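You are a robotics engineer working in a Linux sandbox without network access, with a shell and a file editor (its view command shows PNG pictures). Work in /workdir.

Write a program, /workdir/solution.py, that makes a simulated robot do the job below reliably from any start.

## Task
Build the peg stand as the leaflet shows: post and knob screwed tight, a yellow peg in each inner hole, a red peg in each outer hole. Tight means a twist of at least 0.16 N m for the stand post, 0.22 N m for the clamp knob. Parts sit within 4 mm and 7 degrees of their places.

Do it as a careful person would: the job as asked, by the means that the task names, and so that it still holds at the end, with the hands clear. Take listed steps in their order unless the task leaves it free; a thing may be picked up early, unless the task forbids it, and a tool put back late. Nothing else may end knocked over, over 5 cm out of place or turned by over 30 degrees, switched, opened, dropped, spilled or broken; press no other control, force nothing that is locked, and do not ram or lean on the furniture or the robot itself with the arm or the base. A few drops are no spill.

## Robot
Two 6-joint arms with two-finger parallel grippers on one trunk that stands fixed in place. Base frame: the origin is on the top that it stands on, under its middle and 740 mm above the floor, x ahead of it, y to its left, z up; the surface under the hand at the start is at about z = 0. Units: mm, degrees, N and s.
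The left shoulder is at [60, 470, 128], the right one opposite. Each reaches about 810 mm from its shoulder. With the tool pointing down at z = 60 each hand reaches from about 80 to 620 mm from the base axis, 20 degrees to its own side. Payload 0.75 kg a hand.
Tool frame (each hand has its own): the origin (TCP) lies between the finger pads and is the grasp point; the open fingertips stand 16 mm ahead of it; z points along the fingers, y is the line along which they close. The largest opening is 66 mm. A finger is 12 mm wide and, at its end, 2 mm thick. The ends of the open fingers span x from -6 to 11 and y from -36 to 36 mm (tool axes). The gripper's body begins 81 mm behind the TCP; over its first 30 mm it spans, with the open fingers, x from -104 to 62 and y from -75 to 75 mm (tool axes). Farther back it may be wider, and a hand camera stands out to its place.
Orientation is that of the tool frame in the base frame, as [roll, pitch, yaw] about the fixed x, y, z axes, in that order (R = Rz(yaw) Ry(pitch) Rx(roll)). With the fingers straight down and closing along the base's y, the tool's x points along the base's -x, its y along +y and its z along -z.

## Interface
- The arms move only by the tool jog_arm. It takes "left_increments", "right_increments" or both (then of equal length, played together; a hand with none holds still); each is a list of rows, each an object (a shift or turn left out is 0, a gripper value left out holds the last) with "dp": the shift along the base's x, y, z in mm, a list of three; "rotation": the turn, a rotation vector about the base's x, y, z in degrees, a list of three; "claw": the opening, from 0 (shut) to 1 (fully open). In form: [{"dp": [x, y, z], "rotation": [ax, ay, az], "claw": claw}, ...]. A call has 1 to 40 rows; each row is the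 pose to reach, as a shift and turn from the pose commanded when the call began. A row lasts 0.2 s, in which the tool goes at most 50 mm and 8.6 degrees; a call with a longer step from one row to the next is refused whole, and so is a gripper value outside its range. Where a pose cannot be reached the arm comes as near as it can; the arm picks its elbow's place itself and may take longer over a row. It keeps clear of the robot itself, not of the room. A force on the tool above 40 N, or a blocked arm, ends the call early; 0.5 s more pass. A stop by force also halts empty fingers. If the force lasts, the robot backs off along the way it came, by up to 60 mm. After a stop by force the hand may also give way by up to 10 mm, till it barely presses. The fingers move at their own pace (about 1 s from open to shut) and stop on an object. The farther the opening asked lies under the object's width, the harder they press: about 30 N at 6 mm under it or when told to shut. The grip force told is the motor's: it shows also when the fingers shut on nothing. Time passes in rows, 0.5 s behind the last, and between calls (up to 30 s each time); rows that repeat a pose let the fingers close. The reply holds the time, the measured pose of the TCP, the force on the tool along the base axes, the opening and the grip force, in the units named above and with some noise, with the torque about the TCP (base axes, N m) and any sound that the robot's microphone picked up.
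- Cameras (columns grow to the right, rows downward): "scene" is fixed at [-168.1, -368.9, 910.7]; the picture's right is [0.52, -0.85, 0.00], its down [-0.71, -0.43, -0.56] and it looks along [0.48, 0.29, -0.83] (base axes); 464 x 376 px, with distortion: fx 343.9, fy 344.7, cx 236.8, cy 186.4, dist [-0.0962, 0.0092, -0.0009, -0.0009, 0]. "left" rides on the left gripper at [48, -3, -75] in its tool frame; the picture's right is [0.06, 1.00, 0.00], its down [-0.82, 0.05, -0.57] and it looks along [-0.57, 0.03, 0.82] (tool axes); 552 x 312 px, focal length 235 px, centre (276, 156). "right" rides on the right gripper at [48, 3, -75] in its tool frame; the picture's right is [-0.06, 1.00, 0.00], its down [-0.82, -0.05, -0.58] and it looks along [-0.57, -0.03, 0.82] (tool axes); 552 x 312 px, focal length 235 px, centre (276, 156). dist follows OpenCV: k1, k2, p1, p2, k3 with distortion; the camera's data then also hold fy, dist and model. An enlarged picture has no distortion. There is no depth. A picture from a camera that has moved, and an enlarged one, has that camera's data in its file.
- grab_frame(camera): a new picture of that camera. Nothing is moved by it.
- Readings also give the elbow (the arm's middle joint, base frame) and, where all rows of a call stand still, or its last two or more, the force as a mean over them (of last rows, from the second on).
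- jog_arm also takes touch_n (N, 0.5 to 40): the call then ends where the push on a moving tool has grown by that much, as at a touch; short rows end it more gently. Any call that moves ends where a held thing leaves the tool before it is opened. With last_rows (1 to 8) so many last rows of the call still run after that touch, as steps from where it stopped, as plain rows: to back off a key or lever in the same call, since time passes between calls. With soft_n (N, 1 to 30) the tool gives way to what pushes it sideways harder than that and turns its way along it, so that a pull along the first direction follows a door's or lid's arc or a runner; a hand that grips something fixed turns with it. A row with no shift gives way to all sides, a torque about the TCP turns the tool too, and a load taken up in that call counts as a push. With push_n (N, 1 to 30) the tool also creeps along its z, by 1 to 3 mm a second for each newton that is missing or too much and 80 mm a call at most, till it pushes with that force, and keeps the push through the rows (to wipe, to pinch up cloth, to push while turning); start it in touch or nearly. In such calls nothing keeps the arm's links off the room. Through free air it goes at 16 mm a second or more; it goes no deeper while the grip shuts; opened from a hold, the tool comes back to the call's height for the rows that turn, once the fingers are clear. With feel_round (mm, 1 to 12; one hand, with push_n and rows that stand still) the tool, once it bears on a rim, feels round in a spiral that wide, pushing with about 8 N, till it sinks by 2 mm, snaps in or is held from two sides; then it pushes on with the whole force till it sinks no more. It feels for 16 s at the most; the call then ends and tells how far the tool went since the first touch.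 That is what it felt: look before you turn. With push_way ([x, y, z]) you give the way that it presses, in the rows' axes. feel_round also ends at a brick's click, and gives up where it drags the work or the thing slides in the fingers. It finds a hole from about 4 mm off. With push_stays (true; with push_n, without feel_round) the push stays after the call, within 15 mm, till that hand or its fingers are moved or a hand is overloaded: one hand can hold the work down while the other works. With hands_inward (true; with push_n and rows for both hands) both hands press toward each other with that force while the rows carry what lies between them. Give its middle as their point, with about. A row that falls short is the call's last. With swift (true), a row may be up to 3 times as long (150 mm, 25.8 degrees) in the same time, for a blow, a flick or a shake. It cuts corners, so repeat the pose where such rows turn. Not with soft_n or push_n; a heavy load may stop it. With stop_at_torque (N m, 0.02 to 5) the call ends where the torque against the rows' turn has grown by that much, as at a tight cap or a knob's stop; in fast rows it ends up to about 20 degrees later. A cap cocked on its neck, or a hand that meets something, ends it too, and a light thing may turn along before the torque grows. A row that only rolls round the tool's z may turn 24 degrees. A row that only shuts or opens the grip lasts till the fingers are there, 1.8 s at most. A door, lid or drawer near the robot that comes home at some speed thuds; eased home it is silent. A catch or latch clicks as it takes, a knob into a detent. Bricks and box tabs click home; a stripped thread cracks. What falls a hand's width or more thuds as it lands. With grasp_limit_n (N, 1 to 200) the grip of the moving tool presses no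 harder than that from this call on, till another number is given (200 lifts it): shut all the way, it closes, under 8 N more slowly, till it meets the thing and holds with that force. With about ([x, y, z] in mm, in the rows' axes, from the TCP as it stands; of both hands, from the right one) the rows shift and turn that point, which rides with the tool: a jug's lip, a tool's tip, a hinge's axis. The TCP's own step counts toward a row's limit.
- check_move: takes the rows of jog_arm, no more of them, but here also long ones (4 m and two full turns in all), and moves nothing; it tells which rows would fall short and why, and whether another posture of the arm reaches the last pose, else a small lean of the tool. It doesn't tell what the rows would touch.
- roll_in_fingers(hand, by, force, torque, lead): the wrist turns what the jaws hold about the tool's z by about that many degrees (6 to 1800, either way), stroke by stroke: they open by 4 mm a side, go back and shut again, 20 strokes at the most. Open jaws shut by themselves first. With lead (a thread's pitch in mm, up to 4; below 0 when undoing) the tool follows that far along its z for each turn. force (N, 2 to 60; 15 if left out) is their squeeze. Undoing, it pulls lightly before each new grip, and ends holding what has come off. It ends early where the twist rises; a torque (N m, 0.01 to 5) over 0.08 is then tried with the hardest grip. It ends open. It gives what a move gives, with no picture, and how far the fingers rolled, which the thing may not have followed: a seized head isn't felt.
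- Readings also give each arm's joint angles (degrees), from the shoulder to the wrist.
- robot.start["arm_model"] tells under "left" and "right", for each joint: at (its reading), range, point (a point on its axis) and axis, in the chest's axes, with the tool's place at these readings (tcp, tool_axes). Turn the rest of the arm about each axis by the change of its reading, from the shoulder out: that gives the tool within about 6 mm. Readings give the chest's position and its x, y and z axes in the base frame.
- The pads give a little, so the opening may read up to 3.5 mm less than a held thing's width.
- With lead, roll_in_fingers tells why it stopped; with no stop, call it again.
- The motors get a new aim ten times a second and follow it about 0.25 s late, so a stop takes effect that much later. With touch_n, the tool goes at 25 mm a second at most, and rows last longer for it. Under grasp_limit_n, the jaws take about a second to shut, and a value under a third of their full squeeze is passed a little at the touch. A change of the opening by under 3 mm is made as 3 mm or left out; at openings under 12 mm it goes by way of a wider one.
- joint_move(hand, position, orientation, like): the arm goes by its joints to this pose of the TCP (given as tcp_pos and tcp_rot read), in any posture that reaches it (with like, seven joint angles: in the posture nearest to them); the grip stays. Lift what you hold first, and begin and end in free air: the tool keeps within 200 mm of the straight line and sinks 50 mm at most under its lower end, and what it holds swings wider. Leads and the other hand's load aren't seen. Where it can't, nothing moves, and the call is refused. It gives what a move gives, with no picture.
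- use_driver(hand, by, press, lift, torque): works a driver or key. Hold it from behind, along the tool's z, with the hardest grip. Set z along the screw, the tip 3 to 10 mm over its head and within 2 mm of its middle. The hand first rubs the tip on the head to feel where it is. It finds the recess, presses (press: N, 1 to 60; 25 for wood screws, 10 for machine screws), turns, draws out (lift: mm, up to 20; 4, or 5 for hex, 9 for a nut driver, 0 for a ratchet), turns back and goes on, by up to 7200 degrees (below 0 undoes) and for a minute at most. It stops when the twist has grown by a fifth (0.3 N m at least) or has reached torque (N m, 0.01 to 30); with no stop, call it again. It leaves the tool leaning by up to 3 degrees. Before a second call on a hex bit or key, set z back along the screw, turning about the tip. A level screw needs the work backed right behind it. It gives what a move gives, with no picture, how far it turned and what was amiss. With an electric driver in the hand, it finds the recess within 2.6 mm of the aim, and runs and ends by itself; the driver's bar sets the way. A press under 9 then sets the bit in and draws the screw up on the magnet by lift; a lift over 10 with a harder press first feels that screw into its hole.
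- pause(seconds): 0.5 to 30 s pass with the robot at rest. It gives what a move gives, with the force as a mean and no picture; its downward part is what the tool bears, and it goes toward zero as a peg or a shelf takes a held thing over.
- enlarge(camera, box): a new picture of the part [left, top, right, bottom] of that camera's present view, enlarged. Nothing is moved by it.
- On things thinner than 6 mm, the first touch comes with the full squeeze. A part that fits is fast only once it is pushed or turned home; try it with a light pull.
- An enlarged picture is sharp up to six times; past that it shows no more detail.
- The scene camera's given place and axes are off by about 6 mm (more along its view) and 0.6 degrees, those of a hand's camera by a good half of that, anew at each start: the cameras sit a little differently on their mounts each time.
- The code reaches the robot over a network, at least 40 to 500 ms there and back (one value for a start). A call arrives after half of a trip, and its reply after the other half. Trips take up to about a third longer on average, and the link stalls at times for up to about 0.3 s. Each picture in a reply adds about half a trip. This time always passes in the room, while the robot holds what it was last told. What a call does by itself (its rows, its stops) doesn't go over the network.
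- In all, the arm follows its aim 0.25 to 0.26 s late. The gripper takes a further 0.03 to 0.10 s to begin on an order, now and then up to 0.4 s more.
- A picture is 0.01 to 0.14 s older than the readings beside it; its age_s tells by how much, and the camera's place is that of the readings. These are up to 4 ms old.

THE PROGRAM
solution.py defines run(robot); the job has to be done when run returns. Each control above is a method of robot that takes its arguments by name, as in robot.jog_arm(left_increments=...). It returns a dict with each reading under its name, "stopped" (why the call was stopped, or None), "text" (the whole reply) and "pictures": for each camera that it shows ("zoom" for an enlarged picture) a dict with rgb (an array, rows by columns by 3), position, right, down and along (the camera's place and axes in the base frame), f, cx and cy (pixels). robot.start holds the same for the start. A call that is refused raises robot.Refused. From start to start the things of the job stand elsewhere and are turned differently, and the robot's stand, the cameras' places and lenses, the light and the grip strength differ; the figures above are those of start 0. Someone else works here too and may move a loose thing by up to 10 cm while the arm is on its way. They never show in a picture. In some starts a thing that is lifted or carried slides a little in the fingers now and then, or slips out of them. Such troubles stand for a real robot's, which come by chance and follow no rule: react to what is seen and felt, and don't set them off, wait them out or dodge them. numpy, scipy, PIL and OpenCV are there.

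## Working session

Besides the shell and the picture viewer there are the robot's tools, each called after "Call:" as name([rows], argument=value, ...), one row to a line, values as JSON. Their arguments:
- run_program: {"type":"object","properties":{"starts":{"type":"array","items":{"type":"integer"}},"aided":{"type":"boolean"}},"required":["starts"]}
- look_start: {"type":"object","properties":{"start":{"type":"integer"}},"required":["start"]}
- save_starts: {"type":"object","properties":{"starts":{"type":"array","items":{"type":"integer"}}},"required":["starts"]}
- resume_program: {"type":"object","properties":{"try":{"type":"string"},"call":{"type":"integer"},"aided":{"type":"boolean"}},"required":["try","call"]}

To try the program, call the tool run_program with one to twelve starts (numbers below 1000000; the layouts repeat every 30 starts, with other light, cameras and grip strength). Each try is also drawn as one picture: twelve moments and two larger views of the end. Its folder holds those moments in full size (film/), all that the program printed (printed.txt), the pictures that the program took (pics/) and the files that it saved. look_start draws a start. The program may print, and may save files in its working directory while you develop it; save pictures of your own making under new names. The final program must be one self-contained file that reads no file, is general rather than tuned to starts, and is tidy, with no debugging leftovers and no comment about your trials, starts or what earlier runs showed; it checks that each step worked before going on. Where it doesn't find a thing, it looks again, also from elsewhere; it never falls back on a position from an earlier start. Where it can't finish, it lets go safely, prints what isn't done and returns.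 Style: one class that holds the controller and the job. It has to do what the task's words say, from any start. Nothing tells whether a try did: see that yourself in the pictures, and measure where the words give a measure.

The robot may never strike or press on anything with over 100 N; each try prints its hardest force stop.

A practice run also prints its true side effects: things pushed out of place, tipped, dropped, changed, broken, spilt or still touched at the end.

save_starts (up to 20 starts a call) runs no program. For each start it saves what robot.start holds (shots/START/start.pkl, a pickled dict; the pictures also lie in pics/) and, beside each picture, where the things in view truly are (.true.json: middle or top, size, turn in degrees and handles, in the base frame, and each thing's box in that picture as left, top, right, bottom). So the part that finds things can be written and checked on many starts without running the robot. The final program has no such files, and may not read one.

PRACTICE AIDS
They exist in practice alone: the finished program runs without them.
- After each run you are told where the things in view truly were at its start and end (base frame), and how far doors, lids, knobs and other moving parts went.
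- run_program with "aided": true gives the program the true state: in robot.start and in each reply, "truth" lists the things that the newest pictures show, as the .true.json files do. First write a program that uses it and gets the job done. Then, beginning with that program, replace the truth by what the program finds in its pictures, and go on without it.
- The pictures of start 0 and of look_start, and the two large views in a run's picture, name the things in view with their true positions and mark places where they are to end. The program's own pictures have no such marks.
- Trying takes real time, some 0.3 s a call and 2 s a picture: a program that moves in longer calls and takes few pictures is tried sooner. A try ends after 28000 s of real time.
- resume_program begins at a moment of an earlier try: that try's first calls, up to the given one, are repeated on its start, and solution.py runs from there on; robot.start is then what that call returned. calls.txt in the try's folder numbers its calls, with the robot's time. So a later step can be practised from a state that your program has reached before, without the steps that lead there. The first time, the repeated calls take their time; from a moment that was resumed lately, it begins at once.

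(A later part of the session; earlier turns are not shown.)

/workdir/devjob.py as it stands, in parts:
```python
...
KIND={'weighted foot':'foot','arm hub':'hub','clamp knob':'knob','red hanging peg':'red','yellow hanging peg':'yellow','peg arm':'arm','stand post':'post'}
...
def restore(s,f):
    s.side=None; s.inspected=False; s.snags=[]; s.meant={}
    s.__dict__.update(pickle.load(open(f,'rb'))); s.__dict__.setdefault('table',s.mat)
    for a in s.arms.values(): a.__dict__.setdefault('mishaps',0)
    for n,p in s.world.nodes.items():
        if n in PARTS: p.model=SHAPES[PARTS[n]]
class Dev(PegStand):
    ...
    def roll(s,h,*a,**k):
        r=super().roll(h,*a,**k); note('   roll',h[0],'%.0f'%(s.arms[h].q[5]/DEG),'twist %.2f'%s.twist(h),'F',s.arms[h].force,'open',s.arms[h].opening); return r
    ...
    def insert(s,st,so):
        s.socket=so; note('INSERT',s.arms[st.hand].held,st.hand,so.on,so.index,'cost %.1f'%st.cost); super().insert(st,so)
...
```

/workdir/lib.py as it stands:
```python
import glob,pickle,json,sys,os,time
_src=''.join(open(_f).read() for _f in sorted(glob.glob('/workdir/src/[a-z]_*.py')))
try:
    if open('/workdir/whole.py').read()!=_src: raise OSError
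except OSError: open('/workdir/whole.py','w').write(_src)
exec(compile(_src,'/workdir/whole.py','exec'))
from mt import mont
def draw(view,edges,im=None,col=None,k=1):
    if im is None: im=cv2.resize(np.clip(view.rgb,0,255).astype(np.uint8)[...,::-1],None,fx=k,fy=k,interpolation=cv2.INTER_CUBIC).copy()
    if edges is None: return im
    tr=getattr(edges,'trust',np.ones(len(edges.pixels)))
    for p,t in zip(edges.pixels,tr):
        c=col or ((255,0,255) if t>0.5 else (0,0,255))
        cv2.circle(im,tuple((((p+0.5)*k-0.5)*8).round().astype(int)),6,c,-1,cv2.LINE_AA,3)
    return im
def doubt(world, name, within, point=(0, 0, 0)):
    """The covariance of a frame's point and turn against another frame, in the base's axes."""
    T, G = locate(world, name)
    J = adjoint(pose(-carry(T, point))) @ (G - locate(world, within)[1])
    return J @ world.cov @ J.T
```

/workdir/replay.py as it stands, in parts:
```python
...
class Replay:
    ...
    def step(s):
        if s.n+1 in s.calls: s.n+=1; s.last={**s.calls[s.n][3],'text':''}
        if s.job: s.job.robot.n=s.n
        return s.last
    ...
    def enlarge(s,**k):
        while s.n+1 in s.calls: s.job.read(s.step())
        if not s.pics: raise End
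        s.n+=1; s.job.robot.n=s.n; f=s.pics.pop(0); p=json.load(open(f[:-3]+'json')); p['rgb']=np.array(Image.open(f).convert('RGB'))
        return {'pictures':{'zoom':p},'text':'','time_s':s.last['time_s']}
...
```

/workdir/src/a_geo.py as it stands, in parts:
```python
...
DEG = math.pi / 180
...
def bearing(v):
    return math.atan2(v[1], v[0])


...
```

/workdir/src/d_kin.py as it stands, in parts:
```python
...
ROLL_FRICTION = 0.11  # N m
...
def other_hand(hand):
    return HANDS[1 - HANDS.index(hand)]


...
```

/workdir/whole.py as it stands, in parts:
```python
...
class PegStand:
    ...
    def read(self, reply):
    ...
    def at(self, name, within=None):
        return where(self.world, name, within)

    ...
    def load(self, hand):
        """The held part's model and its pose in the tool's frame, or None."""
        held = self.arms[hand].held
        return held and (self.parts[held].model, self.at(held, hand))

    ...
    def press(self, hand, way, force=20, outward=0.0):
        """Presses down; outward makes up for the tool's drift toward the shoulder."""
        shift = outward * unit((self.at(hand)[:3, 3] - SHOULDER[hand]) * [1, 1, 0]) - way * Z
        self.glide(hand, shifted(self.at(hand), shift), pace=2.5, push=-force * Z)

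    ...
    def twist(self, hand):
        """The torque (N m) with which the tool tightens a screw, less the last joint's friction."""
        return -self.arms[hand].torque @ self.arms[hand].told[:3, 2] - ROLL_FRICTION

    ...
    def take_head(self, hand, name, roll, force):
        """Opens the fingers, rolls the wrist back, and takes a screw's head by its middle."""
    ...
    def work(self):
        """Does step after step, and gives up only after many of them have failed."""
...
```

```bash
cd /workdir && cat > t57.py <<'E'
import glob,re,collections,sys
import numpy as np
for d in sorted(glob.glob('runs/%s_start*'%sys.argv[1])):
    L=open(d+'/log.txt').read().split('\n')
    hub=None; seq=collections.defaultdict(list); step=''
    for i,l in enumerate(L):
        m=re.search(r'yaws.* hub (\S+)',l)
        if m: hub=float(m.group(1))
        m=re.search(r"STEP (\w+) \('?(\w+)",l)
        if m: step=('P' if m.group(1)=='press_home' else '')+m.group(2)[0]; new=True
        m=re.search(r'arm (\d) true \[.*?\] tilt (\d+) yaw (\S+) err.*\| tip \[\s*\S+\s+\S+\s+(\S+?)\s*\]',l)
        if m and step[-1] in 'yr':
            y=float(m.group(3)); dev=(y-hub+45)%90-45; key=int((y%360)//90)
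            if new: seq[key].append(' '+step+':'); new=False
            seq[key].append('%+d'%dev if dev else ' 0')
    print(d[-8:])
    for k in sorted(seq): print('   q%d'%k,''.join(seq[k]))
E
python t57.py 049; grep -n "INSERT red" runs/049_start215/log.txt | head -4
```

```text
start185
   q0  y:+1+1+1+1 0 0 Py: 0 0 r: 0 0 0 0+1+1 Pr: 0 0
   q1  y:+1+1+1+1+2+2 Py:+2+2 r:+2+2+2+2+3+3 Pr:+2+2
   q2  y: 0 0 0 0 0+1 r:+1+1+1+1+1 Pr: 0 0
   q3  y:+1+1+1+1+1+1 r:+1+1+1+1+1+1
start197
   q0  y: 0 0 0 0 0 0 Py: 0 0 Py: 0 0 r: 0 0 0 0 0 0 0 0 0 0 0
   q1  y:+2+2+2+1+1+2 r:+2+2+2+1+1+1 Pr:+2+2
   q2  y: 0 0 0 0-1-1 r:-1-1-1-1-1+3
   q3  y:+3+3+3+2+2+2 r:+2+2+2+1+1+2
start213
   q0  y: 0 0 0 0 0 0 Py: 0 0 r: 0 0 0-1-1-1 Pr:-1-1
   q1  y:+3+3+3+3+2+2 r:+2+2+2+2+2+2 Pr:+2+2
   q2  y:+1+1+1+1+2+2 r:+2+2+2+1+1 Pr:+1+1
   q3  y:+1+1+1+2+2 r:+2+2+2+1+1+1
start215
   q0  y: 0 0 0 0 0-1 r:-1-1-1-2-2-1
   q1  y:-1-1-1-1-1-1 Py:+1+1 r:+1+1+1+2+2+1 Pr:+2+2
   q2  y: 0 0 0 0 0 0 r: 0 0 0 0 0
   q3  y:+1+1+1+1+1+1 r:+1+1+1+1 0 Pr: 0 0
start217
   q0  y:+1+1+1+1+1+1 Py:+1+1 r:+1+1+1+1+1+1+1+1+1+1+1
   q1  y: 0 0 0 0 0+1 r:+1+1+1+1+1+1
   q2  y: 0 0 0+1+1+3 r:+2+2+2+2+2+5
   q3  y: 0 0 0+1 0-3 r:-3-3-3-3-3-2
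start222
   q0  y: 0 0 0 0 0 0 Py:-1-1 r:-1-1-1-1 0 0
   q1  y:+1+1+1+1 0 Py: 0 0 r: 0 0 0 0 0 0
   q2  y:-1-1-1-1-1-1 r:-1-1-1 0 0 0
   q3  y:+1+1+1 0 0-3 r:-2-2-2-3-3-3
start223
   q0  y:+1+1+1 0 0-1 r:-1-1-1-1-2-1
   q1  y: 0 0 0 0+1+1 r:+1+1+1 0 0 0 Pr: 0 0
   q2  y:-1-1-1-1-1 r:-1-1-1-1-1-1
   q3  y: 0 0 0 0 0 Py: 0 0 r: 0 0 0 0 0 0
start225
   q0  y:-1-1-1-1-1-1 Py:-1-1 r:-1-1-1-2-2-2 Pr:-2-2
   q1  y:+1+1+1+1+1+1 Py:+1+1 r:+2+2+2+2+2+2
   q2  y: 0 0 0-1-2-2 r:-1-1-1 0 0+2
   q3  y:-3-3-3-2-2-4 r:-2-2-2-2-2-2 Pr:-2-2
start227
   q0  y: 0 0 0-1-1-1 Py:-1-1 r:-1-1-1-1-1-1 Pr:-1-1
   q1  y:+3+3+3+3+3 0 0 Py: 0 0 r: 0 0 0 0 0 0
   q2  y: 0 0 0 0 0+2 r:+2+2+2+2+2+3
   q3  y:+1+1+1+1+1+1 r:+1+1+1+1+1
start229
   q0  y: 0 0 0 0 0-3 r:-3-3-3-4-4-3 Pr:-3-3 Pr:-3-3
   q1  y:+2+2+2+1 0 0 r: 0 0 0 0+1+1
   q2  y: 0 0 0 0 0 0 r: 0 0 0 0 0
   q3  y:+1+1+1+1+1-3 r:-3-3-3-3-3-2
start232
   q0  y:+1+1+1+1+1+1 Py:+1+1 r: 0 0 0 0 0 0 Pr: 0 0
   q1  y: 0 0 0+1+1+1 r:+1+1+1+2+2-1 Pr:-1-1
   q2  y: 0 0 0 0 0 0 Py: 0 0 r: 0 0 0+1+1-1 Pr:-1-1
   q3  y:+2+2+2+2+2+2 r:+2+2+2+2+2
start236
   q0  y:-1-1-1-1-2-2 Py:-2-2 r:-2-2-2-3-3-2
   q1  y: 0 0 0 0-1-1-1 Py:-1-1 r: 0 0 0 0 0 0
   q2  y: 0 0 0 0 0+3 r:+3+3+3+2+2+3
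   q3  y: 0 0 0 0 0 0 0 0 0-1-3 r:-3-3-3-3-3-3
883:[710 1226s] INSERT red 1 right arm 4 0 cost 0.5
961:[765 1326s] INSERT red 2 right arm 2 0 cost 0.4
1019:[806 1386s] INSERT red 4 right arm 3 0 cost 0.4
1089:[857 1478s] INSERT red 3 right arm 1 0 cost 0.1
```

```bash
cd /workdir && python - <<'E'
import re
for run,want in (('049_start229',2),('049_start236',2),('049_start217',1)):
    L=open('runs/%s/log.txt'%run).read().split('\n'); n=0
    for i,l in enumerate(L):
        if 'PICK' in l: pk=l
        if 'checkpoint' in l and i>20 and 'yellow' in L[i-2] and '| tip' in L[i-1]:
            ys=[(k,float(re.search(r'yaw (\S+)',L[k]).group(1))) for k in range(i-12,i) if '| tip' in L[k]]
            if len(ys)>1 and abs(ys[-1][1]-ys[-2][1])>=3 and n<want:
                n+=1; print(run,pk); print('\n'.join(re.sub(' +',' ',x)[:175] for x in L[ys[-2][0]-3:i] if ' see ' not in x))
E
```

```text
049_start229 [642 1095s] PICK yellow 3 right cost 0.2 w 25 T [ 0.9 -3.2 80.3] tilt 40
[673 1153s] glide r [-0.2 -0.2 -8.2] err [ 0.1 -0. 5.9] [ 0.6 -0.5 0.1] F [6.5 8.9 4.6] push
[674 1153s] yellow 3 true [314. 25. 244.] tilt 0 yaw -141 err [-3.5 -1.9 0.7] dtilt 0.8
[674 1153s] arm 3 true [316. 27. 251.] tilt 2 yaw 38 err [-2.4 -2. 0.2] dtilt -0.3 | tip [ 0.9 -1.2 2.1] lean [-0.7 1.6] sd [0.4 0.6 0.4]
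[675 1154s] jaws r 41.0 -> 40.4 0.0
[676 1156s] glide r [-19.5 -29.1 42.4] err [-0.7 -0.3 0.7] [-0. 0.1 -0.2] F [ 0.4 0.7 -4. ] 
[677 1156s] yellow 3 true [315. 24. 244.] tilt 1 yaw -143 err [-2.3 -3.4 -0.1] dtilt 0.0
[677 1156s] arm 3 true [318. 25. 252.] tilt 1 yaw 35 err [-2.8 -1.8 -0.3] dtilt 0.1 | tip [-0.2 -1.4 0.8] lean [-0.7 1.9] sd [0.5 0.7 0.5]
049_start229 [677 1156s] PICK yellow 1 right cost 0.0 w 25 T [-1.2 -4.6 79.3] tilt 30
[709 1212s] glide r [-0.1 0.2 -6.7] err [-0.3 0.1 3.9] [ 0.4 -0.2 0.1] F [7. 4.8 7.5] push
[710 1212s] yellow 1 true [301. -79. 242.] tilt 2 yaw 128 err [-4.2 -1.9 0.3] dtilt -0.2
[710 1212s] arm 2 true [303. -82. 251.] tilt 2 yaw -51 err [-4. -2.1 -0.1] dtilt -0.5 | tip [ 0.9 -0. 0.1] lean [-1. 0.1] sd [0.5 0.7 0.4]
[711 1214s] jaws r 41.0 -> 40.6 0.1
[712 1216s] glide r [ 10.5 -27.2 46.7] err [1.1 0.9 0.2] [-0.1 0.2 -0.3] F [-1.2 -0.6 -4.6] 
[713 1216s] yellow 1 true [298. -81. 243.] tilt 1 yaw 125 err [-3.6 -2.1 -0.1] dtilt 0.3
[713 1216s] arm 2 true [300. -84. 252.] tilt 1 yaw -55 err [-3.6 -2.1 -0.4] dtilt 0.0 | tip [ 0.5 -0.1 -0. ] lean [-0.6 0.1] sd [0.6 0.8 0.5]
049_start236 [718 1492s] PICK yellow 4 right cost 0.0 w 25 T [ 0.9 -3.2 80.3] tilt 40
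[749 1564s] glide r [ 0.4 0.2 -10.1] err [ 0.1 -0.1 4.7] [ 0.6 -0.3 -0.1] F [0.2 3.6 8.1] push
[750 1564s] yellow 4 true [216. -77. 243.] tilt 3 yaw 40 err [-0.3 -4.7 0.4] dtilt -0.1
[750 1564s] arm 4 true [213. -80. 251.] tilt 2 yaw -141 err [-0.5 -4.5 -0.3] dtilt 0.3 | tip [-1. 0.8 1.3] lean [ 1.1 -0.5] sd [0.5 0.7 0.4]
[751 1567s] jaws r 41.0 -> 41.2 0.1
[752 1569s] glide r [-21.6 -29.5 41.1] err [-0.4 0.7 3.2] [ 0.4 -0.2 -0.1] F [ 1.9 -0.4 -3.5] 
[753 1569s] yellow 4 true [218. -80. 244.] tilt 2 yaw 43 err [ 0.5 -5.6 -0.5] dtilt 0.6
[753 1569s] arm 4 true [215. -83. 252.] tilt 1 yaw -138 err [ 0.2 -4.9 -0.7] dtilt 0.7 | tip [-0.6 0.9 0.8] lean [ 1.3 -1. ] sd [0.6 0.8 0.5]
049_start217 [560 997s] PICK yellow 4 right cost 0.1 w 25 T [-1.2 -4.6 79.3] tilt 30
[588 1047s] glide r [-0.2 0.3 -8.6] err [-0.4 -0.4 4.1] [ 0.5 -0.4 -0.2] F [6.9 6.7 6.4] push
[589 1047s] yellow 4 true [297. -89. 242.] tilt 2 yaw -55 err [-5.7 0.4 1. ] dtilt 0.1
[589 1047s] arm 4 true [299. -92. 251.] tilt 2 yaw -56 err [-5.6 0.5 0. ] dtilt 0.2 | tip [ 0.6 -0.5 0.6] lean [-1.1 0.4] sd [0.5 0.7 0.4]
[590 1048s] jaws r 41.0 -> 41.3 0.1
[591 1050s] glide r [ 10.3 -28.1 46.2] err [ 0.4 0. -0.4] [ 0. -0. 0.1] F [-1. 0.6 -5.1] 
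[592 1050s] yellow 4 true [295. -90. 243.] tilt 1 yaw -58 err [-6.4 -0.7 0.7] dtilt 0.6
[592 1050s] arm 4 true [297. -93. 252.] tilt 1 yaw -59 err [-6.6 -0.7 -0.2] dtilt 0.1 | tip [ 0.7 -0.2 0.6] lean [-1. -0.] sd [0.6 0.8 0.5]
```

```bash
cd /workdir && export OMP_NUM_THREADS=1 && cat > t58.py <<'E'
from t46 import *
import glob,re
rows=[]
for d in sorted(glob.glob('/workdir/runs/%s_start*'%sys.argv[1])):
    L=open(d+'/log.txt').read().split('\n')
    for i,l in enumerate(L):
        m=re.search(r'checkpoint (\d+)',l)
        if not m or i<5: continue
        a=re.search(r'(arm \d) true \[.*?\] tilt (\d+) yaw (\S+) err.*\| tip',L[i-1]); h=re.search(r'hub (\S+)',L[i+1])
        if not(a and h): continue
        j=PegStand.__new__(PegStand); restore(j,d+'/ck_%s.pkl'%m.group(1))
        ya,yh=float(a.group(3)),float(h.group(1)); w=lambda x:(x+45)%90-45
        ea,eh=bearing(j.at(a.group(1))[:3,0])/DEG,bearing(j.at('hub')[:3,0])/DEG
        rows.append((w(ya-yh),w(ea-eh),w(ea-ya),w(eh-yh),'red' in L[i-2],int((ya%360)//90)))
r=np.array(rows)
for red in (0,1):
    s=r[r[:,4]==red]; print('red' if red else 'yellow',len(s),'slope %.2f'%np.polyfit(s[:,0],s[:,1],1)[0],'true sd %.2f'%s[:,0].std(),'resid sd %.2f'%(s[:,0]-s[:,1]).std(),'arm err %.2f+-%.2f hub err %.2f+-%.2f'%(s[:,2].mean(),s[:,2].std(),s[:,3].mean(),s[:,3].std()))
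    for q in range(4):
        t=s[s[:,5]==q]; print('   q',q,len(t),'true %.2f+-%.2f resid %.2f+-%.2f arm err sd %.2f hub err sd %.2f'%(t[:,0].mean(),t[:,0].std(),(t[:,0]-t[:,1]).mean(),(t[:,0]-t[:,1]).std(),t[:,2].std(),t[:,3].std()))
E
python t58.py '04[89]'; cat t45.py | head -40; cat t46.py | head; sed -n 95,135p src/b_shape.py
```

```text
yellow 139 slope 0.61 true sd 1.45 resid sd 0.82 arm err -0.06+-0.47 hub err 0.02+-0.68
   q 0 44 true -0.39+-1.11 resid -0.08+-0.70 arm err sd 0.46 hub err sd 0.64
   q 1 37 true 0.65+-1.05 resid 0.25+-0.71 arm err sd 0.36 hub err sd 0.55
   q 2 27 true 0.67+-1.76 resid 0.48+-0.74 arm err sd 0.50 hub err sd 0.62
   q 3 31 true -0.03+-1.64 resid -0.25+-0.94 arm err sd 0.31 hub err sd 0.87
red 120 slope 0.26 true sd 1.57 resid sd 1.29 arm err 0.02+-0.58 hub err -0.02+-1.24
   q 0 34 true -0.79+-1.16 resid -0.63+-1.08 arm err sd 0.65 hub err sd 1.01
   q 1 32 true 0.84+-1.23 resid 0.34+-0.77 arm err sd 0.46 hub err sd 0.75
   q 2 25 true 0.92+-1.47 resid 0.81+-1.34 arm err sd 0.58 hub err sd 1.26
   q 3 29 true -0.52+-1.61 resid -0.50+-1.37 arm err sd 0.49 hub err sd 1.55
from replay import *
import re
for a in sys.argv[1:]:
    f,n=a.split(':'); n=int(n); os.chdir('/workdir')
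    cks=[(int(m[2]),m[1]) for m in re.finditer(r'checkpoint (\d+) call (\d+)',open(f'runs/{f}/log.txt').read())]
    c=max(k for k in cks if k[0]<n)
    j=again('runs/'+f,f'/workdir/runs/{f}/ck_{c[1]}.pkl'); m0=j.match
    def match(*a,**k):
        r=m0(*a,**k)
        if j.robot.n>=n: raise End
        return r
    j.match=match
    try: PegStand.next_step(j)()
    except End: pass
    except Trouble as e: print('trouble',e)
    print(a); os.system(f"grep '^\\[{n} ' log.txt | cut -c1-150")
from mock import *
lib.note=lambda *a:0
def parts_room(j,h,q):
    arm=j.arms[h]; T,(ua,fa)=true_tool(arm,arm.errors,q)[0],link_poses(h,q); m=gripper(2*round(arm.opening/2)); o=j.arms[other_hand(h)]
    sets={'trunk':TRUNK.skin,'furn':carry(j.mat,FURNITURE),'other':carry(j.at(o.hand),gripper_skin(66)),**{n:carry(j.at(n),p.model.skin) for n,p in j.parts.items()}}
    out=[]
    for n,P in sets.items():
        for bn,b,B in (('ends',m.ends,T),('bulk',m.bulk,T),('fore',FOREARM_BODY,fa)):
            c=clearance(b.planes,carry(inverse(B),P)).min()
            if c<30: out.append('%s-%s %.0f'%(bn,n,c))
    model.slack = slack
    return model


GREEN, WHITE, RED, YELLOW = (-1, 1, 0), (0.2, 0.3, 0.5), (1, -1, 0), (0.5, 0.5, -1)
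WOOD, BLACK = (1, 0, -0.7), (-0.33,) * 3
QUARTERS = [spin(Z, k * math.pi / 2) for k in range(4)]
PEGS = ("yellow", "red")
PEG_HEAD = [(6.3, 45), (8.15, 50), (8.15, 61.4), (12.5, 61.4), (12.5, 72.2), (9.2, 76)]
PEG_CLIP = [block(-4.5, 4.5, -6.5, 6.5, 8.5, 46), block(-4.5, 4.5, -6.5, 6.5, 0, 8.5) * ([[1, 0.54, 1], [1, 1, 1]] * 4)]
FOOT_RADIUS, DISH_RADIUS, STEEL_RADIUS = 85, 81, 4
RIM = np.array([ring(radius, z, 24) for radius in (DISH_RADIUS + 0.7, FOOT_RADIUS) for z in (12, 21.7)])
SHAPES = {
    "foot": shape(GREEN, [(FOOT_RADIUS, 0), (FOOT_RADIUS, 12), (24, 12), (12, 26), (3.6, 26), (3.6, 40)], slack=0.25,
                  circles=[(FOOT_RADIUS, 21.7), (DISH_RADIUS, 21.7), (DISH_RADIUS, 12)],
                  walls=[RIM[:, [i - 1, i]].reshape(-1, 3) for i in range(24)]),
    "post": shape(WHITE, [(11.2, 0), (11.2, 192), (16.3, 198), (16.3, 200), (3.05, 200), (3.05, 245.5), (2.2, 246.5)]),
    "hub": shape(GREEN, [(10.4, 21.6), (10.4, 34)], circles=[(4.4, 34), (4.4, 0)],
                 blocks=[carry(Q, block(-29, 29, -8.5, 8.5, 0, 22)) for Q in QUARTERS[:2]],
                 pockets=[carry(Q, block(11.8, 25.4, -5.4, 5.4, 4, 22)) for Q in QUARTERS]),
    "knob": shape(GREEN, [(24.2, 0.2), (24.2, 4.1), (15.9, 4.1), (15.9, 19.6)], circles=[(4.2, 19.6), (4.2, 0.2)]),
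    "arm": shape(WHITE, circles=[(8.9, z, x, 0) for z in (-0.3, -11.6) for x in (63, 115)],
                 blocks=[block(33, 133, -13.5, 13.5, -11.6, -0.3), block(0, 33, -7.4, 7.4, -11.6, -0.3),
                         block(0, 12.9, -5.1, 5.1, -29.6, -11.6)]),
    "red": shape(RED, PEG_HEAD, PEG_CLIP),
    "yellow": shape(YELLOW, PEG_HEAD, PEG_CLIP),
}
for _model in SHAPES.values():
    _model.skin = np.vstack([skin(_model.solids, max(5.0, _model.radius / 16)), _model.points[::5]])

PALM = [block(-36, 36, -75, 75, -135, -81), block(-104, -36, -28, 28, -135, -81), block(30, 62, -16, 16, -112, -66),
        block(-36, 36, -36, 36, -235, -135)]
FINGERTIP = np.array([2.0, 0.0, 16.0])
HAND_EXTREMES = np.array([(0, -75, -76, 1), (0, 75, -76, 1), (-104, 0, -76, 1), (62, 0, -61, 1), (2, 0, 16.5, 1)])
FOREARM_BODY, UPPER_ARM_BODY = body([block(-36, 36, -36, 36, -20, 300)]), body([block(-40, 50, -40, 40, -40, 330)])
FOREARM_BODY.skin = skin(FOREARM_BODY.solids, 15.0)
TRUNK = body([np.vstack([ring(45, 0, 12), ring(45, 500, 12, (-60, 0))]),
              *(np.vstack([ring(100, 0, 12, (60, y)), ring(90, 195, 12, (60, y))]) for y in (-470, 470))])
TRUNK.skin = skin(TRUNK.solids, 20.0)
MAT_TOP, CELL = 8.0, 30.0
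```

```bash
cd /workdir && cat > t59.py <<'E'
import glob,re,sys
import numpy as np
w=lambda x:(x+180)%360-180
for d in sorted(glob.glob('runs/%s_start*'%sys.argv[1])):
    L=open(d+'/log.txt').read().split('\n'); step=None; P=[];K=[];H=[]
    for i,l in enumerate(L):
        m=re.search(r'yaws foot (\S+) post (\S+) hub (\S+) knob (\S+)',l)
        if m:
            f,p,h,k=map(float,m.groups())
            if step=='post': P=[p-f]
            elif P: P.append(p-f)
            if step=='knob': K=[k-p]; H=[h-p]; at=len(P)-1
            elif K: K.append(k-p); H.append(h-p)
        if 'STEP' in l:
            m=re.search(r"STEP screw \('(\w+)",l); step=m and m.group(1)
    f=lambda v:' '.join('%d'%w(x-v[0]) for x in v)
    if K: print(d[-8:],'post %d before knob, %d after; then %d | knob %d | hub %d'%(w(P[at-1]-P[0]),w(P[at]-P[0]),w(P[-1]-P[at]),w(K[-1]-K[0]),w(H[-1]-H[0])))
E
python t59.py '04[789]'; grep -A400 "STEP screw ('knob" runs/049_start217/log.txt | grep -m1 -B22 "jaws l 47.8.*\(\n\)\?XXXX\|checkpoint" | grep roll | cut -c1-100
```

```text
start152 post 0 before knob, -6 after; then 0 | knob 0 | hub -1
start159 post 0 before knob, 0 after; then 0 | knob 1 | hub 1
start160 post 0 before knob, -1 after; then 0 | knob 0 | hub 0
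start162 post 0 before knob, 0 after; then -1 | knob 0 | hub 0
start164 post -1 before knob, -2 after; then 1 | knob 0 | hub 0
start168 post 0 before knob, 0 after; then 0 | knob 0 | hub 0
start169 post 3 before knob, 0 after; then 1 | knob -1 | hub 0
start170 post 0 before knob, -1 after; then 1 | knob -1 | hub -1
start174 post 0 before knob, 0 after; then 1 | knob -1 | hub 0
start175 post 0 before knob, 0 after; then 0 | knob 0 | hub 0
start178 post 0 before knob, 0 after; then 0 | knob 0 | hub 0
start179 post 0 before knob, 0 after; then 0 | knob 0 | hub 0
start180 post 0 before knob, 0 after; then 3 | knob 0 | hub 0
start181 post 0 before knob, 0 after; then 0 | knob -1 | hub -1
start183 post 0 before knob, 0 after; then 0 | knob 0 | hub 0
start184 post 0 before knob, 0 after; then 0 | knob 0 | hub 0
start185 post 0 before knob, -6 after; then 1 | knob 0 | hub 0
start186 post 0 before knob, -3 after; then -1 | knob 1 | hub 1
start187 post 0 before knob, -1 after; then 1 | knob 0 | hub 0
start191 post 0 before knob, -2 after; then 1 | knob -1 | hub -1
start193 post 0 before knob, 1 after; then -1 | knob 0 | hub 0
start195 post 0 before knob, 0 after; then -1 | knob 0 | hub 1
start196 post 0 before knob, 0 after; then 0 | knob -1 | hub 0
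start197 post 0 before knob, 0 after; then 1 | knob -1 | hub -1
start185 post 0 before knob, 0 after; then 1 | knob 0 | hub 0
start197 post 0 before knob, -4 after; then 0 | knob 0 | hub 0
start213 post 0 before knob, 0 after; then 0 | knob 0 | hub 0
start215 post 0 before knob, 0 after; then 0 | knob 0 | hub 0
start217 post 0 before knob, 1 after; then 1 | knob 0 | hub 0
start222 post 0 before knob, 0 after; then -1 | knob 1 | hub 0
start223 post 0 before knob, 1 after; then -1 | knob 0 | hub 0
start225 post -1 before knob, -1 after; then 1 | knob -1 | hub -1
start227 post 0 before knob, 0 after; then 0 | knob 1 | hub 0
start229 post 0 before knob, 0 after; then 0 | knob 0 | hub 0
start232 post 0 before knob, -2 after; then 0 | knob 1 | hub 0
start236 post -2 before knob, -2 after; then 0 | knob 0 | hub 0
[434 774s]    roll l -87 twist -0.51 F [-3.5  5.7 -6.1] open 29.8
[437 778s]    roll l -1 twist -0.02 F [-6.1  9.5 -7. ] open 47.8
[442 783s]    roll l 4 twist 0.38 F [-1.1 -2.   3.3] open 30.7grep: warning: stray \ before n
```

```bash
cd /workdir && cat > t60.py <<'E'
import glob,re,sys
for d in sorted(glob.glob('runs/%s_start*'%sys.argv[1])):
    L=open(d+'/log.txt').read().split('\n'); out=[]; step=None
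    for i,l in enumerate(L):
        if 'STEP' in l:
            m=re.search(r"STEP screw \('(\w+)",l); step=m and m.group(1); cur=[]
        if step:
            if 'jaws l 0' in l: cur=[]
            m=re.search(r'roll l (\S+) twist (\S+)',l)
            if m: cur.append('%s:%s'%m.groups())
            if 'checkpoint' in l: out.append(step+' '+' '.join(cur)); step=None
    print(d[-8:],' | '.join(out))
E
python t60.py '04[89]'; grep -A400 "STEP screw ('post" runs/049_start217/log.txt | grep -m1 -B40 "checkpoint" | grep -E "roll|true|jaws|stopped" | cut -c1-130 | sed -E 's/ +/ /g'; grep yaws runs/048_start180/log.txt | tail -14 | head -5
```

```text
start180 post 4:0.30 10:0.33 | knob 4:0.30 9:0.25 15:0.17 20:0.11 25:0.49
start181 post 4:0.58 | knob 5:0.34 10:0.47
start183 post 5:0.29 11:0.29 16:0.60 | knob 5:0.44
start184 post 5:0.27 10:0.44 | knob 5:0.12 11:0.08 17:0.23 22:0.31 27:0.37
start185 post 4:0.34 | knob 6:0.32 11:0.34 16:0.37
start186 post 4:0.32 | knob 4:0.44
start187 post 4:0.48 | knob 5:0.39
start191 post 4:0.27 10:0.30 | knob 5:0.41
start193 post 4:0.26 10:0.29 15:0.36 | knob 5:0.01 10:0.35 15:0.46
start195 post 4:0.30 | knob 5:0.36 10:0.47
start196 post 4:0.22 9:0.27 14:0.28 19:0.52 | knob 5:0.31 10:0.48
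start197 post 4:0.41 | knob 5:0.30 10:0.40
start185 post 4:0.52 | knob 5:0.19 10:0.03 15:0.35 21:0.39
start197 post 4:0.34 | knob 5:0.26 11:0.26 16:0.36 21:0.43
start213 post 4:0.28 9:0.31 | knob 5:0.36
start215 post 4:0.49 | knob 5:0.19 10:0.27 16:0.33 21:0.44
start217 post 4:0.24 9:0.30 14:0.53 | knob 4:0.38
start222 post 4:0.23 10:0.28 15:0.42 | knob 5:0.35 10:0.34 15:0.22 21:0.07 26:0.35 30:0.44
start223 post 4:0.43 | knob 5:0.25 10:0.33 15:0.24 21:0.21 26:0.06 32:0.34 37:0.44
start225 post 4:0.24 10:0.33 | knob 4:0.26 10:0.17 17:0.15 22:0.17 28:0.38
start227 post 4:0.26 10:0.26 16:0.40 | knob 5:0.40
start229 post 4:0.27 8:0.60 | knob 4:0.30 10:0.43
start232 post 4:0.33 | knob 4:0.36 9:0.46
start236 post 5:0.30 10:0.30 | knob 5:0.20 10:0.39
[128 223s] roll l 150 twist 0.02 F [-1.7 3.3 0.7] open 30.7
[129 224s] jaws l 48.0 -> 47.8 0.2
[130 227s] roll l -149 twist -0.19 F [-1.3 3. -1.3] open 47.8
[131 227s] post true [283. 97. 159.] tilt 0 yaw -56 err [-3. -1.6 0.9] dtilt 0.2
[135 233s] jaws l 0 -> 30.7 18.5
[136 241s] roll l 150 twist 0.02 F [-2.4 1.9 1. ] open 30.7
[137 242s] jaws l 48.0 -> 47.5 0.0
[138 246s] roll l -149 twist -0.17 F [ 4.6 -7.2 4.7] open 47.5
[139 246s] post true [283. 97. 158.] tilt 0 yaw 5 err [-3.1 -1.7 0.8] dtilt 0.2
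[142 250s] jaws l 0 -> 31.0 17.8
[143 255s] <jog_arm> stopped in row 17 (left hand): the torque grew by the amount asked; the commanded pose is now the measured 
[143 255s] roll l 24 twist -0.42 F [ 2.8 -3.6 4.8] open 30.7
[145 258s] jaws l 48.0 -> 47.5 0.0
[146 259s] roll l -1 twist -0.18 F [ 0.4 0.8 -4.6] open 47.5
[147 259s] post true [283. 97. 157.] tilt 0 yaw -164 err [-3.2 -0.7 0.7] dtilt 0.1
[150 263s] jaws l 0 -> 30.5 32.1
[151 264s] roll l 4 twist 0.24 F [-3.2 6.4 -7.1] open 30.7
[152 266s] roll l 9 twist 0.30 F [-3.6 6. -5.5] open 30.7
[153 267s] roll l 14 twist 0.53 F [-4.7 6.9 -5.6] open 30.5
[154 268s] jaws l 48.0 -> 48.5 0.1
[160 282s] jaws r 66 -> 65.5 0.2
[162 283s] post true [283. 97. 157.] tilt 0 yaw -176 err [-4.1 -0.4 0.8] dtilt 0.3
[162 283s] foot true [283. 97. 28.] tilt 0 yaw 38 err [-4. -0.1 -0.1] dtilt 0.0 | tip [-0.4 0.2 0.4] lean [ 0.2 -0.2] sd
[370 646s]   yaws foot 15.0 post -112.0 hub -141.0 knob 81.0
[463 849s]   yaws foot 15.0 post -112.0 hub -141.0 knob 57.0
[483 885s]   yaws foot 16.0 post -112.0 hub -141.0 knob 57.0
[516 945s]   yaws foot 16.0 post -111.0 hub -141.0 knob 57.0
[551 1007s]   yaws foot 16.0 post -111.0 hub -141.0 knob 57.0
```

```bash
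cd /workdir && grep -B2 "STEP screw" runs/049_start217/log.txt | grep -E "checkpoint|STEP"; grep -n "ROLL_FRICTION" src/d_kin.py; grep -n -A8 "^def friction" src/d_kin.py; grep -n "^GIVE\|^FRICTION" src/d_kin.py; cat > e20.py <<'E'
from devjob import *
class Exp(Dev):
    def ty(s,name):
        s.robot.enlarge(camera='scene',box=[0,0,464,376]); t={KIND.get(t['name']):t for t in s.robot.truth}
        return [t[k]['yaw'] if k in t else np.nan for k in ('foot','post','knob')]
    def tighten(s,hand,name):
        y0=np.array(s.ty(name))
        s.press(other_hand(hand),5); s.take_head(hand,name,0,200); a=s.arms[hand]
        def step(d):
            PegStand.roll(s,hand,d*DEG,1*DEG,push=-3*Z); y=np.array(s.ty(name))-y0
            tw=s.twist(hand)+ROLL_FRICTION
            print('(%.0f %.2f %d/%d/%d)'%(a.q[5]/DEG,tw,*np.nan_to_num(-((y+180)%360-180),nan=99)),end=' '); return tw
        for rep in range(2):
            print('\nback',end=' ')
            for i in range(10): step(-4)
            print('\non',end=' ')
            for i in range(24):
                if step(2.5)>0.62: break
        raise Stop
def go(robot,state):
    j=Exp(robot,state); j.survey=lambda:0; j.fails=0
    try: j.work()
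    except Stop: print('stopped')
E
cat > solution.py <<'E'
import sys; sys.path.insert(0,'/workdir')
import e20
def run(robot): e20.go(robot,'/workdir/runs/049_start217/ck_03.pkl')
E
```

```text
[91 152s] checkpoint 03 call 91
[91 152s] STEP screw ('post',)
[359 600s] checkpoint 12 call 359
[359 600s] STEP screw ('knob',)
16:ROLL_FRICTION = 0.11  # N m
71:def friction(hand, q):
72-    """How far each joint trails its command when it moves: more for the two that bear the arm's weight."""
73-    load = np.abs(gravity_moments(*chain(hand, q))[1:3]) / [5.0, 3.2]
74-    return FRICTION * np.r_[1, 0.45 + 0.55 * load, 1, 1, 1]
75-
76-
77-def joint_command(hand, q, lag):
78-    """The pose to command so that the joints come to rest at q, each trailing by lag."""
79-    return chain(hand, q + lag - GIVE * gravity_moments(*chain(hand, q)))[0]
15:FRICTION = np.array([0.36, 0.55, 0.45, 0.18, 0.12, 0.36]) * DEG
17:GIVE = np.array([0.6, 0.15, 0.14, 0.9, 0.55, 0]) * DEG  # how far a joint gives for each N m
```

Call:
resume_program(try="049_start217", call=91, aided=true)

```text
start 217: the program ran to its end; ended at 367 s after 186 calls; force stops 0; side effects: none; picture: runs/051_start217/film.png
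truly, at the start (base frame, mm): weighted foot middle [271.0, 61.0, 28.0], turned 42.0 degrees; arm hub middle [532.0, -161.0, 25.0], turned 110.0 degrees; peg arm middle [238.0, 334.0, 27.0], turned -91.0 degrees; yellow hanging peg middle [250.0, -141.0, 46.0], turned -90.0 degrees; red hanging peg middle [250.0, -241.0, 46.0], turned -90.0 degrees; peg arm middle [300.0, 301.0, 27.0], turned -90.0 degrees; yellow hanging peg middle [315.0, -191.0, 46.0], turned -90.0 degrees; red hanging peg middle [250.0, -191.0, 46.0], turned -90.0 degrees; peg arm middle [360.0, 301.0, 27.0], turned -90.0 degrees; yellow hanging peg middle [315.0, -291.0, 46.0], turned -90.0 degrees; red hanging peg middle [315.0, -141.0, 46.0], turned -90.0 degrees; peg arm middle [447.0, 334.0, 22.0], turned 90.0 degrees; yellow hanging peg middle [250.0, -291.0, 46.0], turned -90.0 degrees; red hanging peg middle [315.0, -241.0, 46.0], turned -90.0 degrees; stand post middle [447.0, -100.0, 22.0], turned -176.0 degrees; clamp knob middle [385.0, -229.0, 18.0], turned 123.0 degrees
truly, at the end (base frame, mm): weighted foot middle [283.0, 97.0, 28.0], turned 38.0 degrees; peg arm middle [238.0, 336.0, 27.0], turned -91.0 degrees; yellow hanging peg middle [250.0, -139.0, 46.0], turned -90.0 degrees; red hanging peg middle [250.0, -239.0, 46.0], turned -90.0 degrees; peg arm middle [300.0, 302.0, 27.0], turned -90.0 degrees; yellow hanging peg middle [315.0, -189.0, 46.0], turned -90.0 degrees; red hanging peg middle [250.0, -189.0, 46.0], turned -90.0 degrees; peg arm middle [360.0, 302.0, 27.0], turned -90.0 degrees; yellow hanging peg middle [315.0, -289.0, 46.0], turned -90.0 degrees; red hanging peg middle [315.0, -139.0, 46.0], turned -90.0 degrees; peg arm middle [447.0, 336.0,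 22.0], turned 90.0 degrees; yellow hanging peg middle [250.0, -289.0, 46.0], turned -90.0 degrees; red hanging peg middle [315.0, -239.0, 46.0], turned -90.0 degrees; stand post middle [283.0, 97.0, 157.0], turned -176.0 degrees; clamp knob middle [385.0, -227.0, 18.0], turned 123.0 degrees; peg stand board middle [370.0, 51.0, 27.0], turned -90.0 degrees

back (-5 -0.36 0/-3/0) (-9 -0.29 0/-6/0) (-12 -0.25 0/-10/0) (-16 -0.17 0/-14/0) (-20 -0.12 0/-18/0) (-24 -0.11 0/-21/0) (-28 -0.14 0/-26/0) (-32 -0.13 0/-30/0) (-36 -0.17 0/-34/0) (-39 -0.11 0/-37/0) 
on (-37 0.10 0/-35/0) (-35 0.07 0/-33/0) (-32 0.12 0/-30/0) (-30 0.09 0/-28/0) (-28 0.14 0/-26/0) (-25 0.12 0/-23/0) (-23 0.12 0/-21/0) (-20 0.14 0/-18/0) (-18 0.17 0/-16/0) (-15 0.21 0/-13/0) (-13 0.17 0/-11/0) (-11 0.25 0/-8/0) (-8 0.28 0/-6/0) (-6 0.34 0/-4/0) (-4 0.35 0/-2/0) (-2 0.36 0/-1/0) (-0 0.36 0/2/0) (1 0.37 0/3/0) (3 0.42 0/5/0) (6 0.37 0/7/0) (7 0.59 0/9/0) (9 0.58 0/9/0) (10 0.59 0/9/0) (12 0.59 0/9/0) 
back (8 -0.43 0/5/0) (5 -0.39 0/2/0) (1 -0.32 0/-2/0) (-2 -0.29 0/-5/0) (-6 -0.31 0/-8/0) (-9 -0.25 0/-12/0) (-13 -0.18 0/-16/0) (-17 -0.11 0/-19/0) (-20 -0.19 0/-23/0) (-24 -0.11 0/-27/0) 
on (-22 0.12 0/-24/0) (-19 0.11 0/-21/0) (-16 0.16 0/-19/0) (-14 0.17 0/-16/0) (-11 0.17 0/-14/0) (-9 0.23 0/-12/0) (-7 0.27 0/-9/0) (-5 0.28 0/-7/0) (-2 0.34 0/-5/0) (-0 0.30 0/-3/0) (2 0.34 0/-1/0) (4 0.41 0/1/0) (6 0.38 0/3/0) (8 0.44 0/5/0) (10 0.42 0/7/0) (12 0.42 0/9/0) (13 0.70 0/9/0) stopped
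```

```bash
cd /workdir && cat > e20.py <<'E'
from devjob import *
class Exp(Dev):
    def ty(s,name):
        s.robot.enlarge(camera='scene',box=[0,0,464,376]); t={KIND.get(t['name']):t for t in s.robot.truth}
        if 'knob' not in t:
            s.robot.grab_frame(camera='left'); t.update({KIND.get(t['name']):t for t in s.robot.truth})
        return [t[k]['yaw'] if k in t else np.nan for k in ('foot','post','knob')]
    def tighten(s,hand,name):
        if not super().tighten(hand,name): print('not yet'); return False
        y0=np.array(s.ty(name)); a=s.arms[hand]; print('done at %.0f twist %.2f'%(a.q[5]/DEG,s.twist(hand)))
        def step(d):
            PegStand.roll(s,hand,d*DEG,1*DEG,push=-3*Z); y=np.array(s.ty(name))-y0
            tw=s.twist(hand)+ROLL_FRICTION
            print('(%.0f %.2f %d/%d/%d)'%(a.q[5]/DEG,tw,*np.nan_to_num(-((y+180)%360-180),nan=99)),end=' '); return tw
        print('\nback',end=' ')
        for i in range(12): step(-4)
        print('\non',end=' ')
        for i in range(24):
            if step(3.5)>0.7: break
        raise Stop
def go(robot,state):
    j=Exp(robot,state); j.survey=lambda:0; j.fails=0
    try: j.work()
    except Stop: print('stopped')
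E
sed -i 's/ck_03/ck_12/' solution.py
```

```text
(no output)
```

Call:
resume_program(try="049_start217", call=359, aided=true)

```text
start 217: the program ran to its end; ended at 872 s after 164 calls; force stops 0; side effects: none; picture: runs/052_start217/film.png
truly, at the start (base frame, mm): weighted foot middle [271.0, 61.0, 28.0], turned 42.0 degrees; arm hub middle [532.0, -161.0, 25.0], turned 110.0 degrees; peg arm middle [238.0, 334.0, 27.0], turned -91.0 degrees; yellow hanging peg middle [250.0, -141.0, 46.0], turned -90.0 degrees; red hanging peg middle [250.0, -241.0, 46.0], turned -90.0 degrees; peg arm middle [300.0, 301.0, 27.0], turned -90.0 degrees; yellow hanging peg middle [315.0, -191.0, 46.0], turned -90.0 degrees; red hanging peg middle [250.0, -191.0, 46.0], turned -90.0 degrees; peg arm middle [360.0, 301.0, 27.0], turned -90.0 degrees; yellow hanging peg middle [315.0, -291.0, 46.0], turned -90.0 degrees; red hanging peg middle [315.0, -141.0, 46.0], turned -90.0 degrees; peg arm middle [447.0, 334.0, 22.0], turned 90.0 degrees; yellow hanging peg middle [250.0, -291.0, 46.0], turned -90.0 degrees; red hanging peg middle [315.0, -241.0, 46.0], turned -90.0 degrees; stand post middle [447.0, -100.0, 22.0], turned -176.0 degrees; clamp knob middle [385.0, -229.0, 18.0], turned 123.0 degrees
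truly, at the end (base frame, mm): weighted foot middle [283.0, 97.0, 28.0], turned 38.0 degrees; arm hub middle [284.0, 97.0, 251.0], turned 32.0 degrees; peg arm middle [325.0, 30.0, 252.0], turned -58.0 degrees; yellow hanging peg middle [250.0, -139.0, 46.0], turned -90.0 degrees; red hanging peg middle [250.0, -239.0, 46.0], turned -90.0 degrees; peg arm middle [242.0, 164.0, 252.0], turned 122.0 degrees; yellow hanging peg middle [315.0, -189.0, 46.0], turned -90.0 degrees; red hanging peg middle [250.0, -189.0, 46.0], turned -90.0 degrees; peg arm middle [216.0, 56.0, 252.0], turned -148.0 degrees; yellow hanging peg middle [315.0, -289.0, 46.0], turned -90.0 degrees; red hanging peg middle [315.0, -139.0, 46.0], turned -90.0 degrees; peg arm middle [376.0, 160.0, 25.0], turned -178.0 degrees; yellow hanging peg middle [250.0, -289.0, 46.0], turned -90.0 degrees; red hanging peg middle [315.0, -239.0, 46.0], turned -90.0 degrees; stand post middle [283.0, 97.0, 157.0], turned -176.0 degrees; clamp knob middle [283.0, 97.0, 278.0], turned 19.0 degrees
done at 25 twist 0.45

back (21 -0.42 0/-3/-4) (18 -0.40 0/-6/-7) (14 -0.37 0/-10/-11) (10 -0.29 0/-13/-15) (6 -0.31 0/-17/-18) (2 -0.19 0/-21/-22) (-2 -0.16 0/-25/-26) (-6 -0.14 0/-29/-31) (-10 -0.12 0/-34/-35) (-15 -0.13 0/-38/-39) (-19 -0.13 0/-42/-43) (-23 -0.12 0/-46/-47) 
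on (-20 0.13 0/-42/-44) (-16 0.12 0/-39/-41) (-13 0.09 0/-36/-37) (-10 0.11 0/-33/-34) (-7 0.15 0/-30/-31) (-4 0.14 0/-27/-28) (-0 0.15 0/-23/-25) (3 0.19 0/-20/-22) (6 0.29 0/-17/-19) (9 0.24 0/-15/-16) (11 0.38 0/-12/-13) (15 0.36 0/-9/-10) (17 0.39 0/-6/-7) (20 0.39 0/-4/-5) (23 0.40 0/-1/-2) (25 0.55 0/0/0) (28 0.59 0/0/2) (30 0.65 0/0/3) (32 0.65 0/0/4) (34 0.73 0/0/6) stopped
```

```bash
cd /workdir; python - <<'E'
import pickle
s=pickle.load(open('runs/052_start217/start.pkl','rb'))
print(s['time_s'],[(t['name'],t['centre'],t['yaw']) for t in s['truth'] if t['name'] in('peg arm','clamp knob','arm hub')])
E
grep -E " see " runs/052_start217/log.txt | head -3 | cut -c1-150
```

```text
[366 618s]   see r f370 chi 2 foot:78 post:81 rightF:84 mat [62, 78]
[372 630s]   see l f582 chi 15 foot:79 knob:86 arm2:84 arm3:86 arm4:88 arm1:24 leftF:89 leftF:78 mat [85, 87]
[376 634s]   see l f455 chi 11 foot:77 knob:85 arm2:83 arm3:84 arm4:88 leftF:89 leftF:77 mat [88]Traceback (most recent call last):
  File "<stdin>", line 2, in <module>
FileNotFoundError: [Errno 2] No such file or directory: 'runs/052_start217/start.pkl'
```

```bash
cd /workdir && ls runs/052_start217 runs/052_start217/film; sed -n 1,16p runs/052_start217/log.txt | cut -c1-140; grep -E "^\[(35[0-9]|372) " runs/049_start217/log.txt | grep " see " | cut -c1-140; grep -n "arm 1 true" runs/049_start217/log.txt | head -4 | cut -c1-120
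```

```text
runs/052_start217:
calls.pkl
calls.txt
ck_13.pkl
film
film.png
leads.pkl
log.txt
o
pics
printed.txt
sights.pkl
solution.py

runs/052_start217/film:
00_152s.png
01_180s.png
02_206s.png
03_255s.png
04_304s.png
05_363s.png
06_405s.png
07_482s.png
08_569s.png
09_667s.png
10_748s.png
11_872s.png
[359 0s] checkpoint 13 call 359
[359 0s]   yaws foot 38.0 post -176.0 hub 33.0 knob 43.0
[359 0s] STEP screw ('knob',)
[360 604s]    travel l park [  9.2 -23.8  99.7  -2.1 103.9   8.3] calls 1 miss 14.4 cpu 0.1
[361 606s]    jaws r 66 -> 66.0 0.0
[365 618s]    travel r approach [  46.5   40.    77.    55.9   71.7 -109.7] calls 4 miss 5.7 cpu 1.6
[366 618s]   see r f370 chi 2 foot:78 post:81 rightF:84 mat [62, 78]
[367 621s]    jaws r 3 -> 2.4 0.1
[368 623s]    glide r [-32.2  33.3 -27.9] err [0.7 1.7 3.2] [ 0.4 -0.3  0.2] F [-5.7 -9.   2.3] 
[369 625s]    glide r [  0.   0. -10.] err [ 0.6 -0.6  1.1] [-0.2 -0.1 -0.4] F [-0.9 -2.  18.5] push
[370 626s]    jaws l 47.8 -> 47.8 0.0
[371 630s]    travel l screw [ -58.6   16.9   42.9   -2.   111.8 -150. ] calls 1 miss 8.8 cpu 0.1
[372 630s]   see l f582 chi 15 foot:79 knob:86 arm2:84 arm3:86 arm4:88 arm1:24 leftF:89 leftF:78 mat [85, 87]
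[372 630s]      knob true [283.  97. 286.] tilt 0 yaw 43 err [-5.  -1.6 -0.6] dtilt 0.8
[373 632s]    glide l [  0.2  -0.4 -30.2] err [0.1 1.3 1.1] [-0.5  0.1  0.1] F [ 0.  -0.9  2.6] 
[374 633s]    jaws l 47.8 -> 47.8 0.0
[350 590s]   see r f439 chi 9 post:81 hub:83 knob:82 arm2:83 arm4:86 arm1:81 rightF:89 rightF:83 mat [87]
[351 590s]   see l f466 chi 15 post:76 hub:80 knob:84 arm2:86 arm3:75 arm4:77 arm1:86 leftF:88 leftF:79 mat [87]
[356 596s]   see l f466 chi 5 hub:74 knob:82 arm2:86 arm3:78 arm1:86 leftF:88 leftF:79 mat [87]
[359 600s]   see l f478 chi 6 hub:79 knob:83 arm2:86 arm3:86 arm4:83 arm1:87 leftF:88 leftF:87 mat [87]
[372 634s]   see l f579 chi 16 foot:79 knob:86 arm2:84 arm3:86 arm4:87 arm1:86 leftF:88 leftF:82 mat [85, 88]
315:[260 449s]      arm 1 true [503. 288.  22.] tilt 90 yaw 107 err [-58.2  46.8  -0. ] dtilt -1.2
331:[267 460s]      arm 1 true [508. 284.  22.] tilt 90 yaw 108 err [ 0.7 -0.5 -0.2] dtilt -11.0
334:[269 462s]      arm 1 true [508. 284.  22.] tilt 90 yaw 108 err [ 0.6 -0.4  0.1] dtilt -11.1
339:[273 468s]      arm 1 true [511. 286.  78.] tilt 78 yaw 107 err [-2.7 -0.9  1.7] dtilt -0.1
```

```bash
cd /workdir && export OMP_NUM_THREADS=1 && cat > t61.py <<'E'
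from t46 import *
import glob,re
E=[]
for d in sorted(glob.glob('/workdir/runs/%s_start*'%sys.argv[1])):
    L=open(d+'/log.txt').read().split('\n'); w=lambda x:(x+45)%90-45
    k=[i for i,l in enumerate(L) if 'STEP inspect' in l]
    if not k: continue
    i=next(i for i in range(k[-1],len(L)) if 'checkpoint' in L[i])
    if sum(' see ' in l for l in L[k[-1]:i])>1: continue
    j=PegStand.__new__(PegStand); restore(j,d+'/ck_%s.pkl'%re.search(r'checkpoint (\d+)',L[i]).group(1))
    yh=float(re.search(r'hub (\S+)',L[i+1]).group(1)); ya={}
    for l in L:
        a=re.search(r'(arm \d) true \[.*?\] tilt (\d+) yaw (\S+) err.*\| tip',l)
        if a: ya[a.group(1)]=float(a.group(3))
    eh=bearing(j.at('hub')[:3,0])/DEG
    E.append([w(eh-yh),np.mean([w(y-yh) for y in ya.values()])]+[w(bearing(j.at(n)[:3,0])/DEG-y) for n,y in ya.items()])
E=np.array(E); print(len(E),'mean',E.mean(0).round(2),'sd',E.std(0).round(2))
E
python t61.py '04[789]'; grep -n -A14 "^def loosen" src/e_world.py; grep -n -A12 "^def put" src/e_world.py
```

```text
34 mean [-0.   0.1  0.   0.3  0.1 -0.2] sd [0.7 1.  0.9 0.9 0.9 0.8]
63:def loosen(world, name, sd, frame=None):
64-    """Admits that a frame may have moved by sd: in the given frame, else about its middle in the base's axes."""
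65-    node, T = world.nodes[name], where(world, name)
66-    A = adjoint(inverse(T) @ (pose(carry(T, node.model.middle)) if frame is None else frame))
67-    world.cov[node.at, node.at] += (A * np.square(sd)) @ A.T
68-
69-
70-def hand_over(world, name, parent):
71-    """Lets a frame ride on another parent from now on, keeping what is known of it."""
72-    node = world.nodes[name]
73-    (T, G), (above, G_above) = locate(world, name), locate(world, parent)
74-    change = np.eye(len(world.cov))
75-    change[node.at] = adjoint(inverse(T)) @ (G - G_above)
76-    world.cov = change @ world.cov @ change.T
77-    node.parent, node.T = parent, inverse(above) @ T
13:def put(world, name, parent, T, sd, model=None):
14-    """Starts the estimate of a frame afresh at T in its parent's frame; sd is in its own axes."""
15-    node = world.nodes.get(name)
16-    if node is None:
17-        node = world.nodes[name] = Record(at=reserve(world, sd), model=model, hand=None)
18-    node.parent, node.T = parent, T
19-    reset(world, node.at, sd)
20-    return node
21-
22-
23-def reset(world, at, sd):
24-    world.cov[at], world.cov[:, at] = 0, 0
25-    world.cov[at, at] = np.diag(np.square(sd))
```

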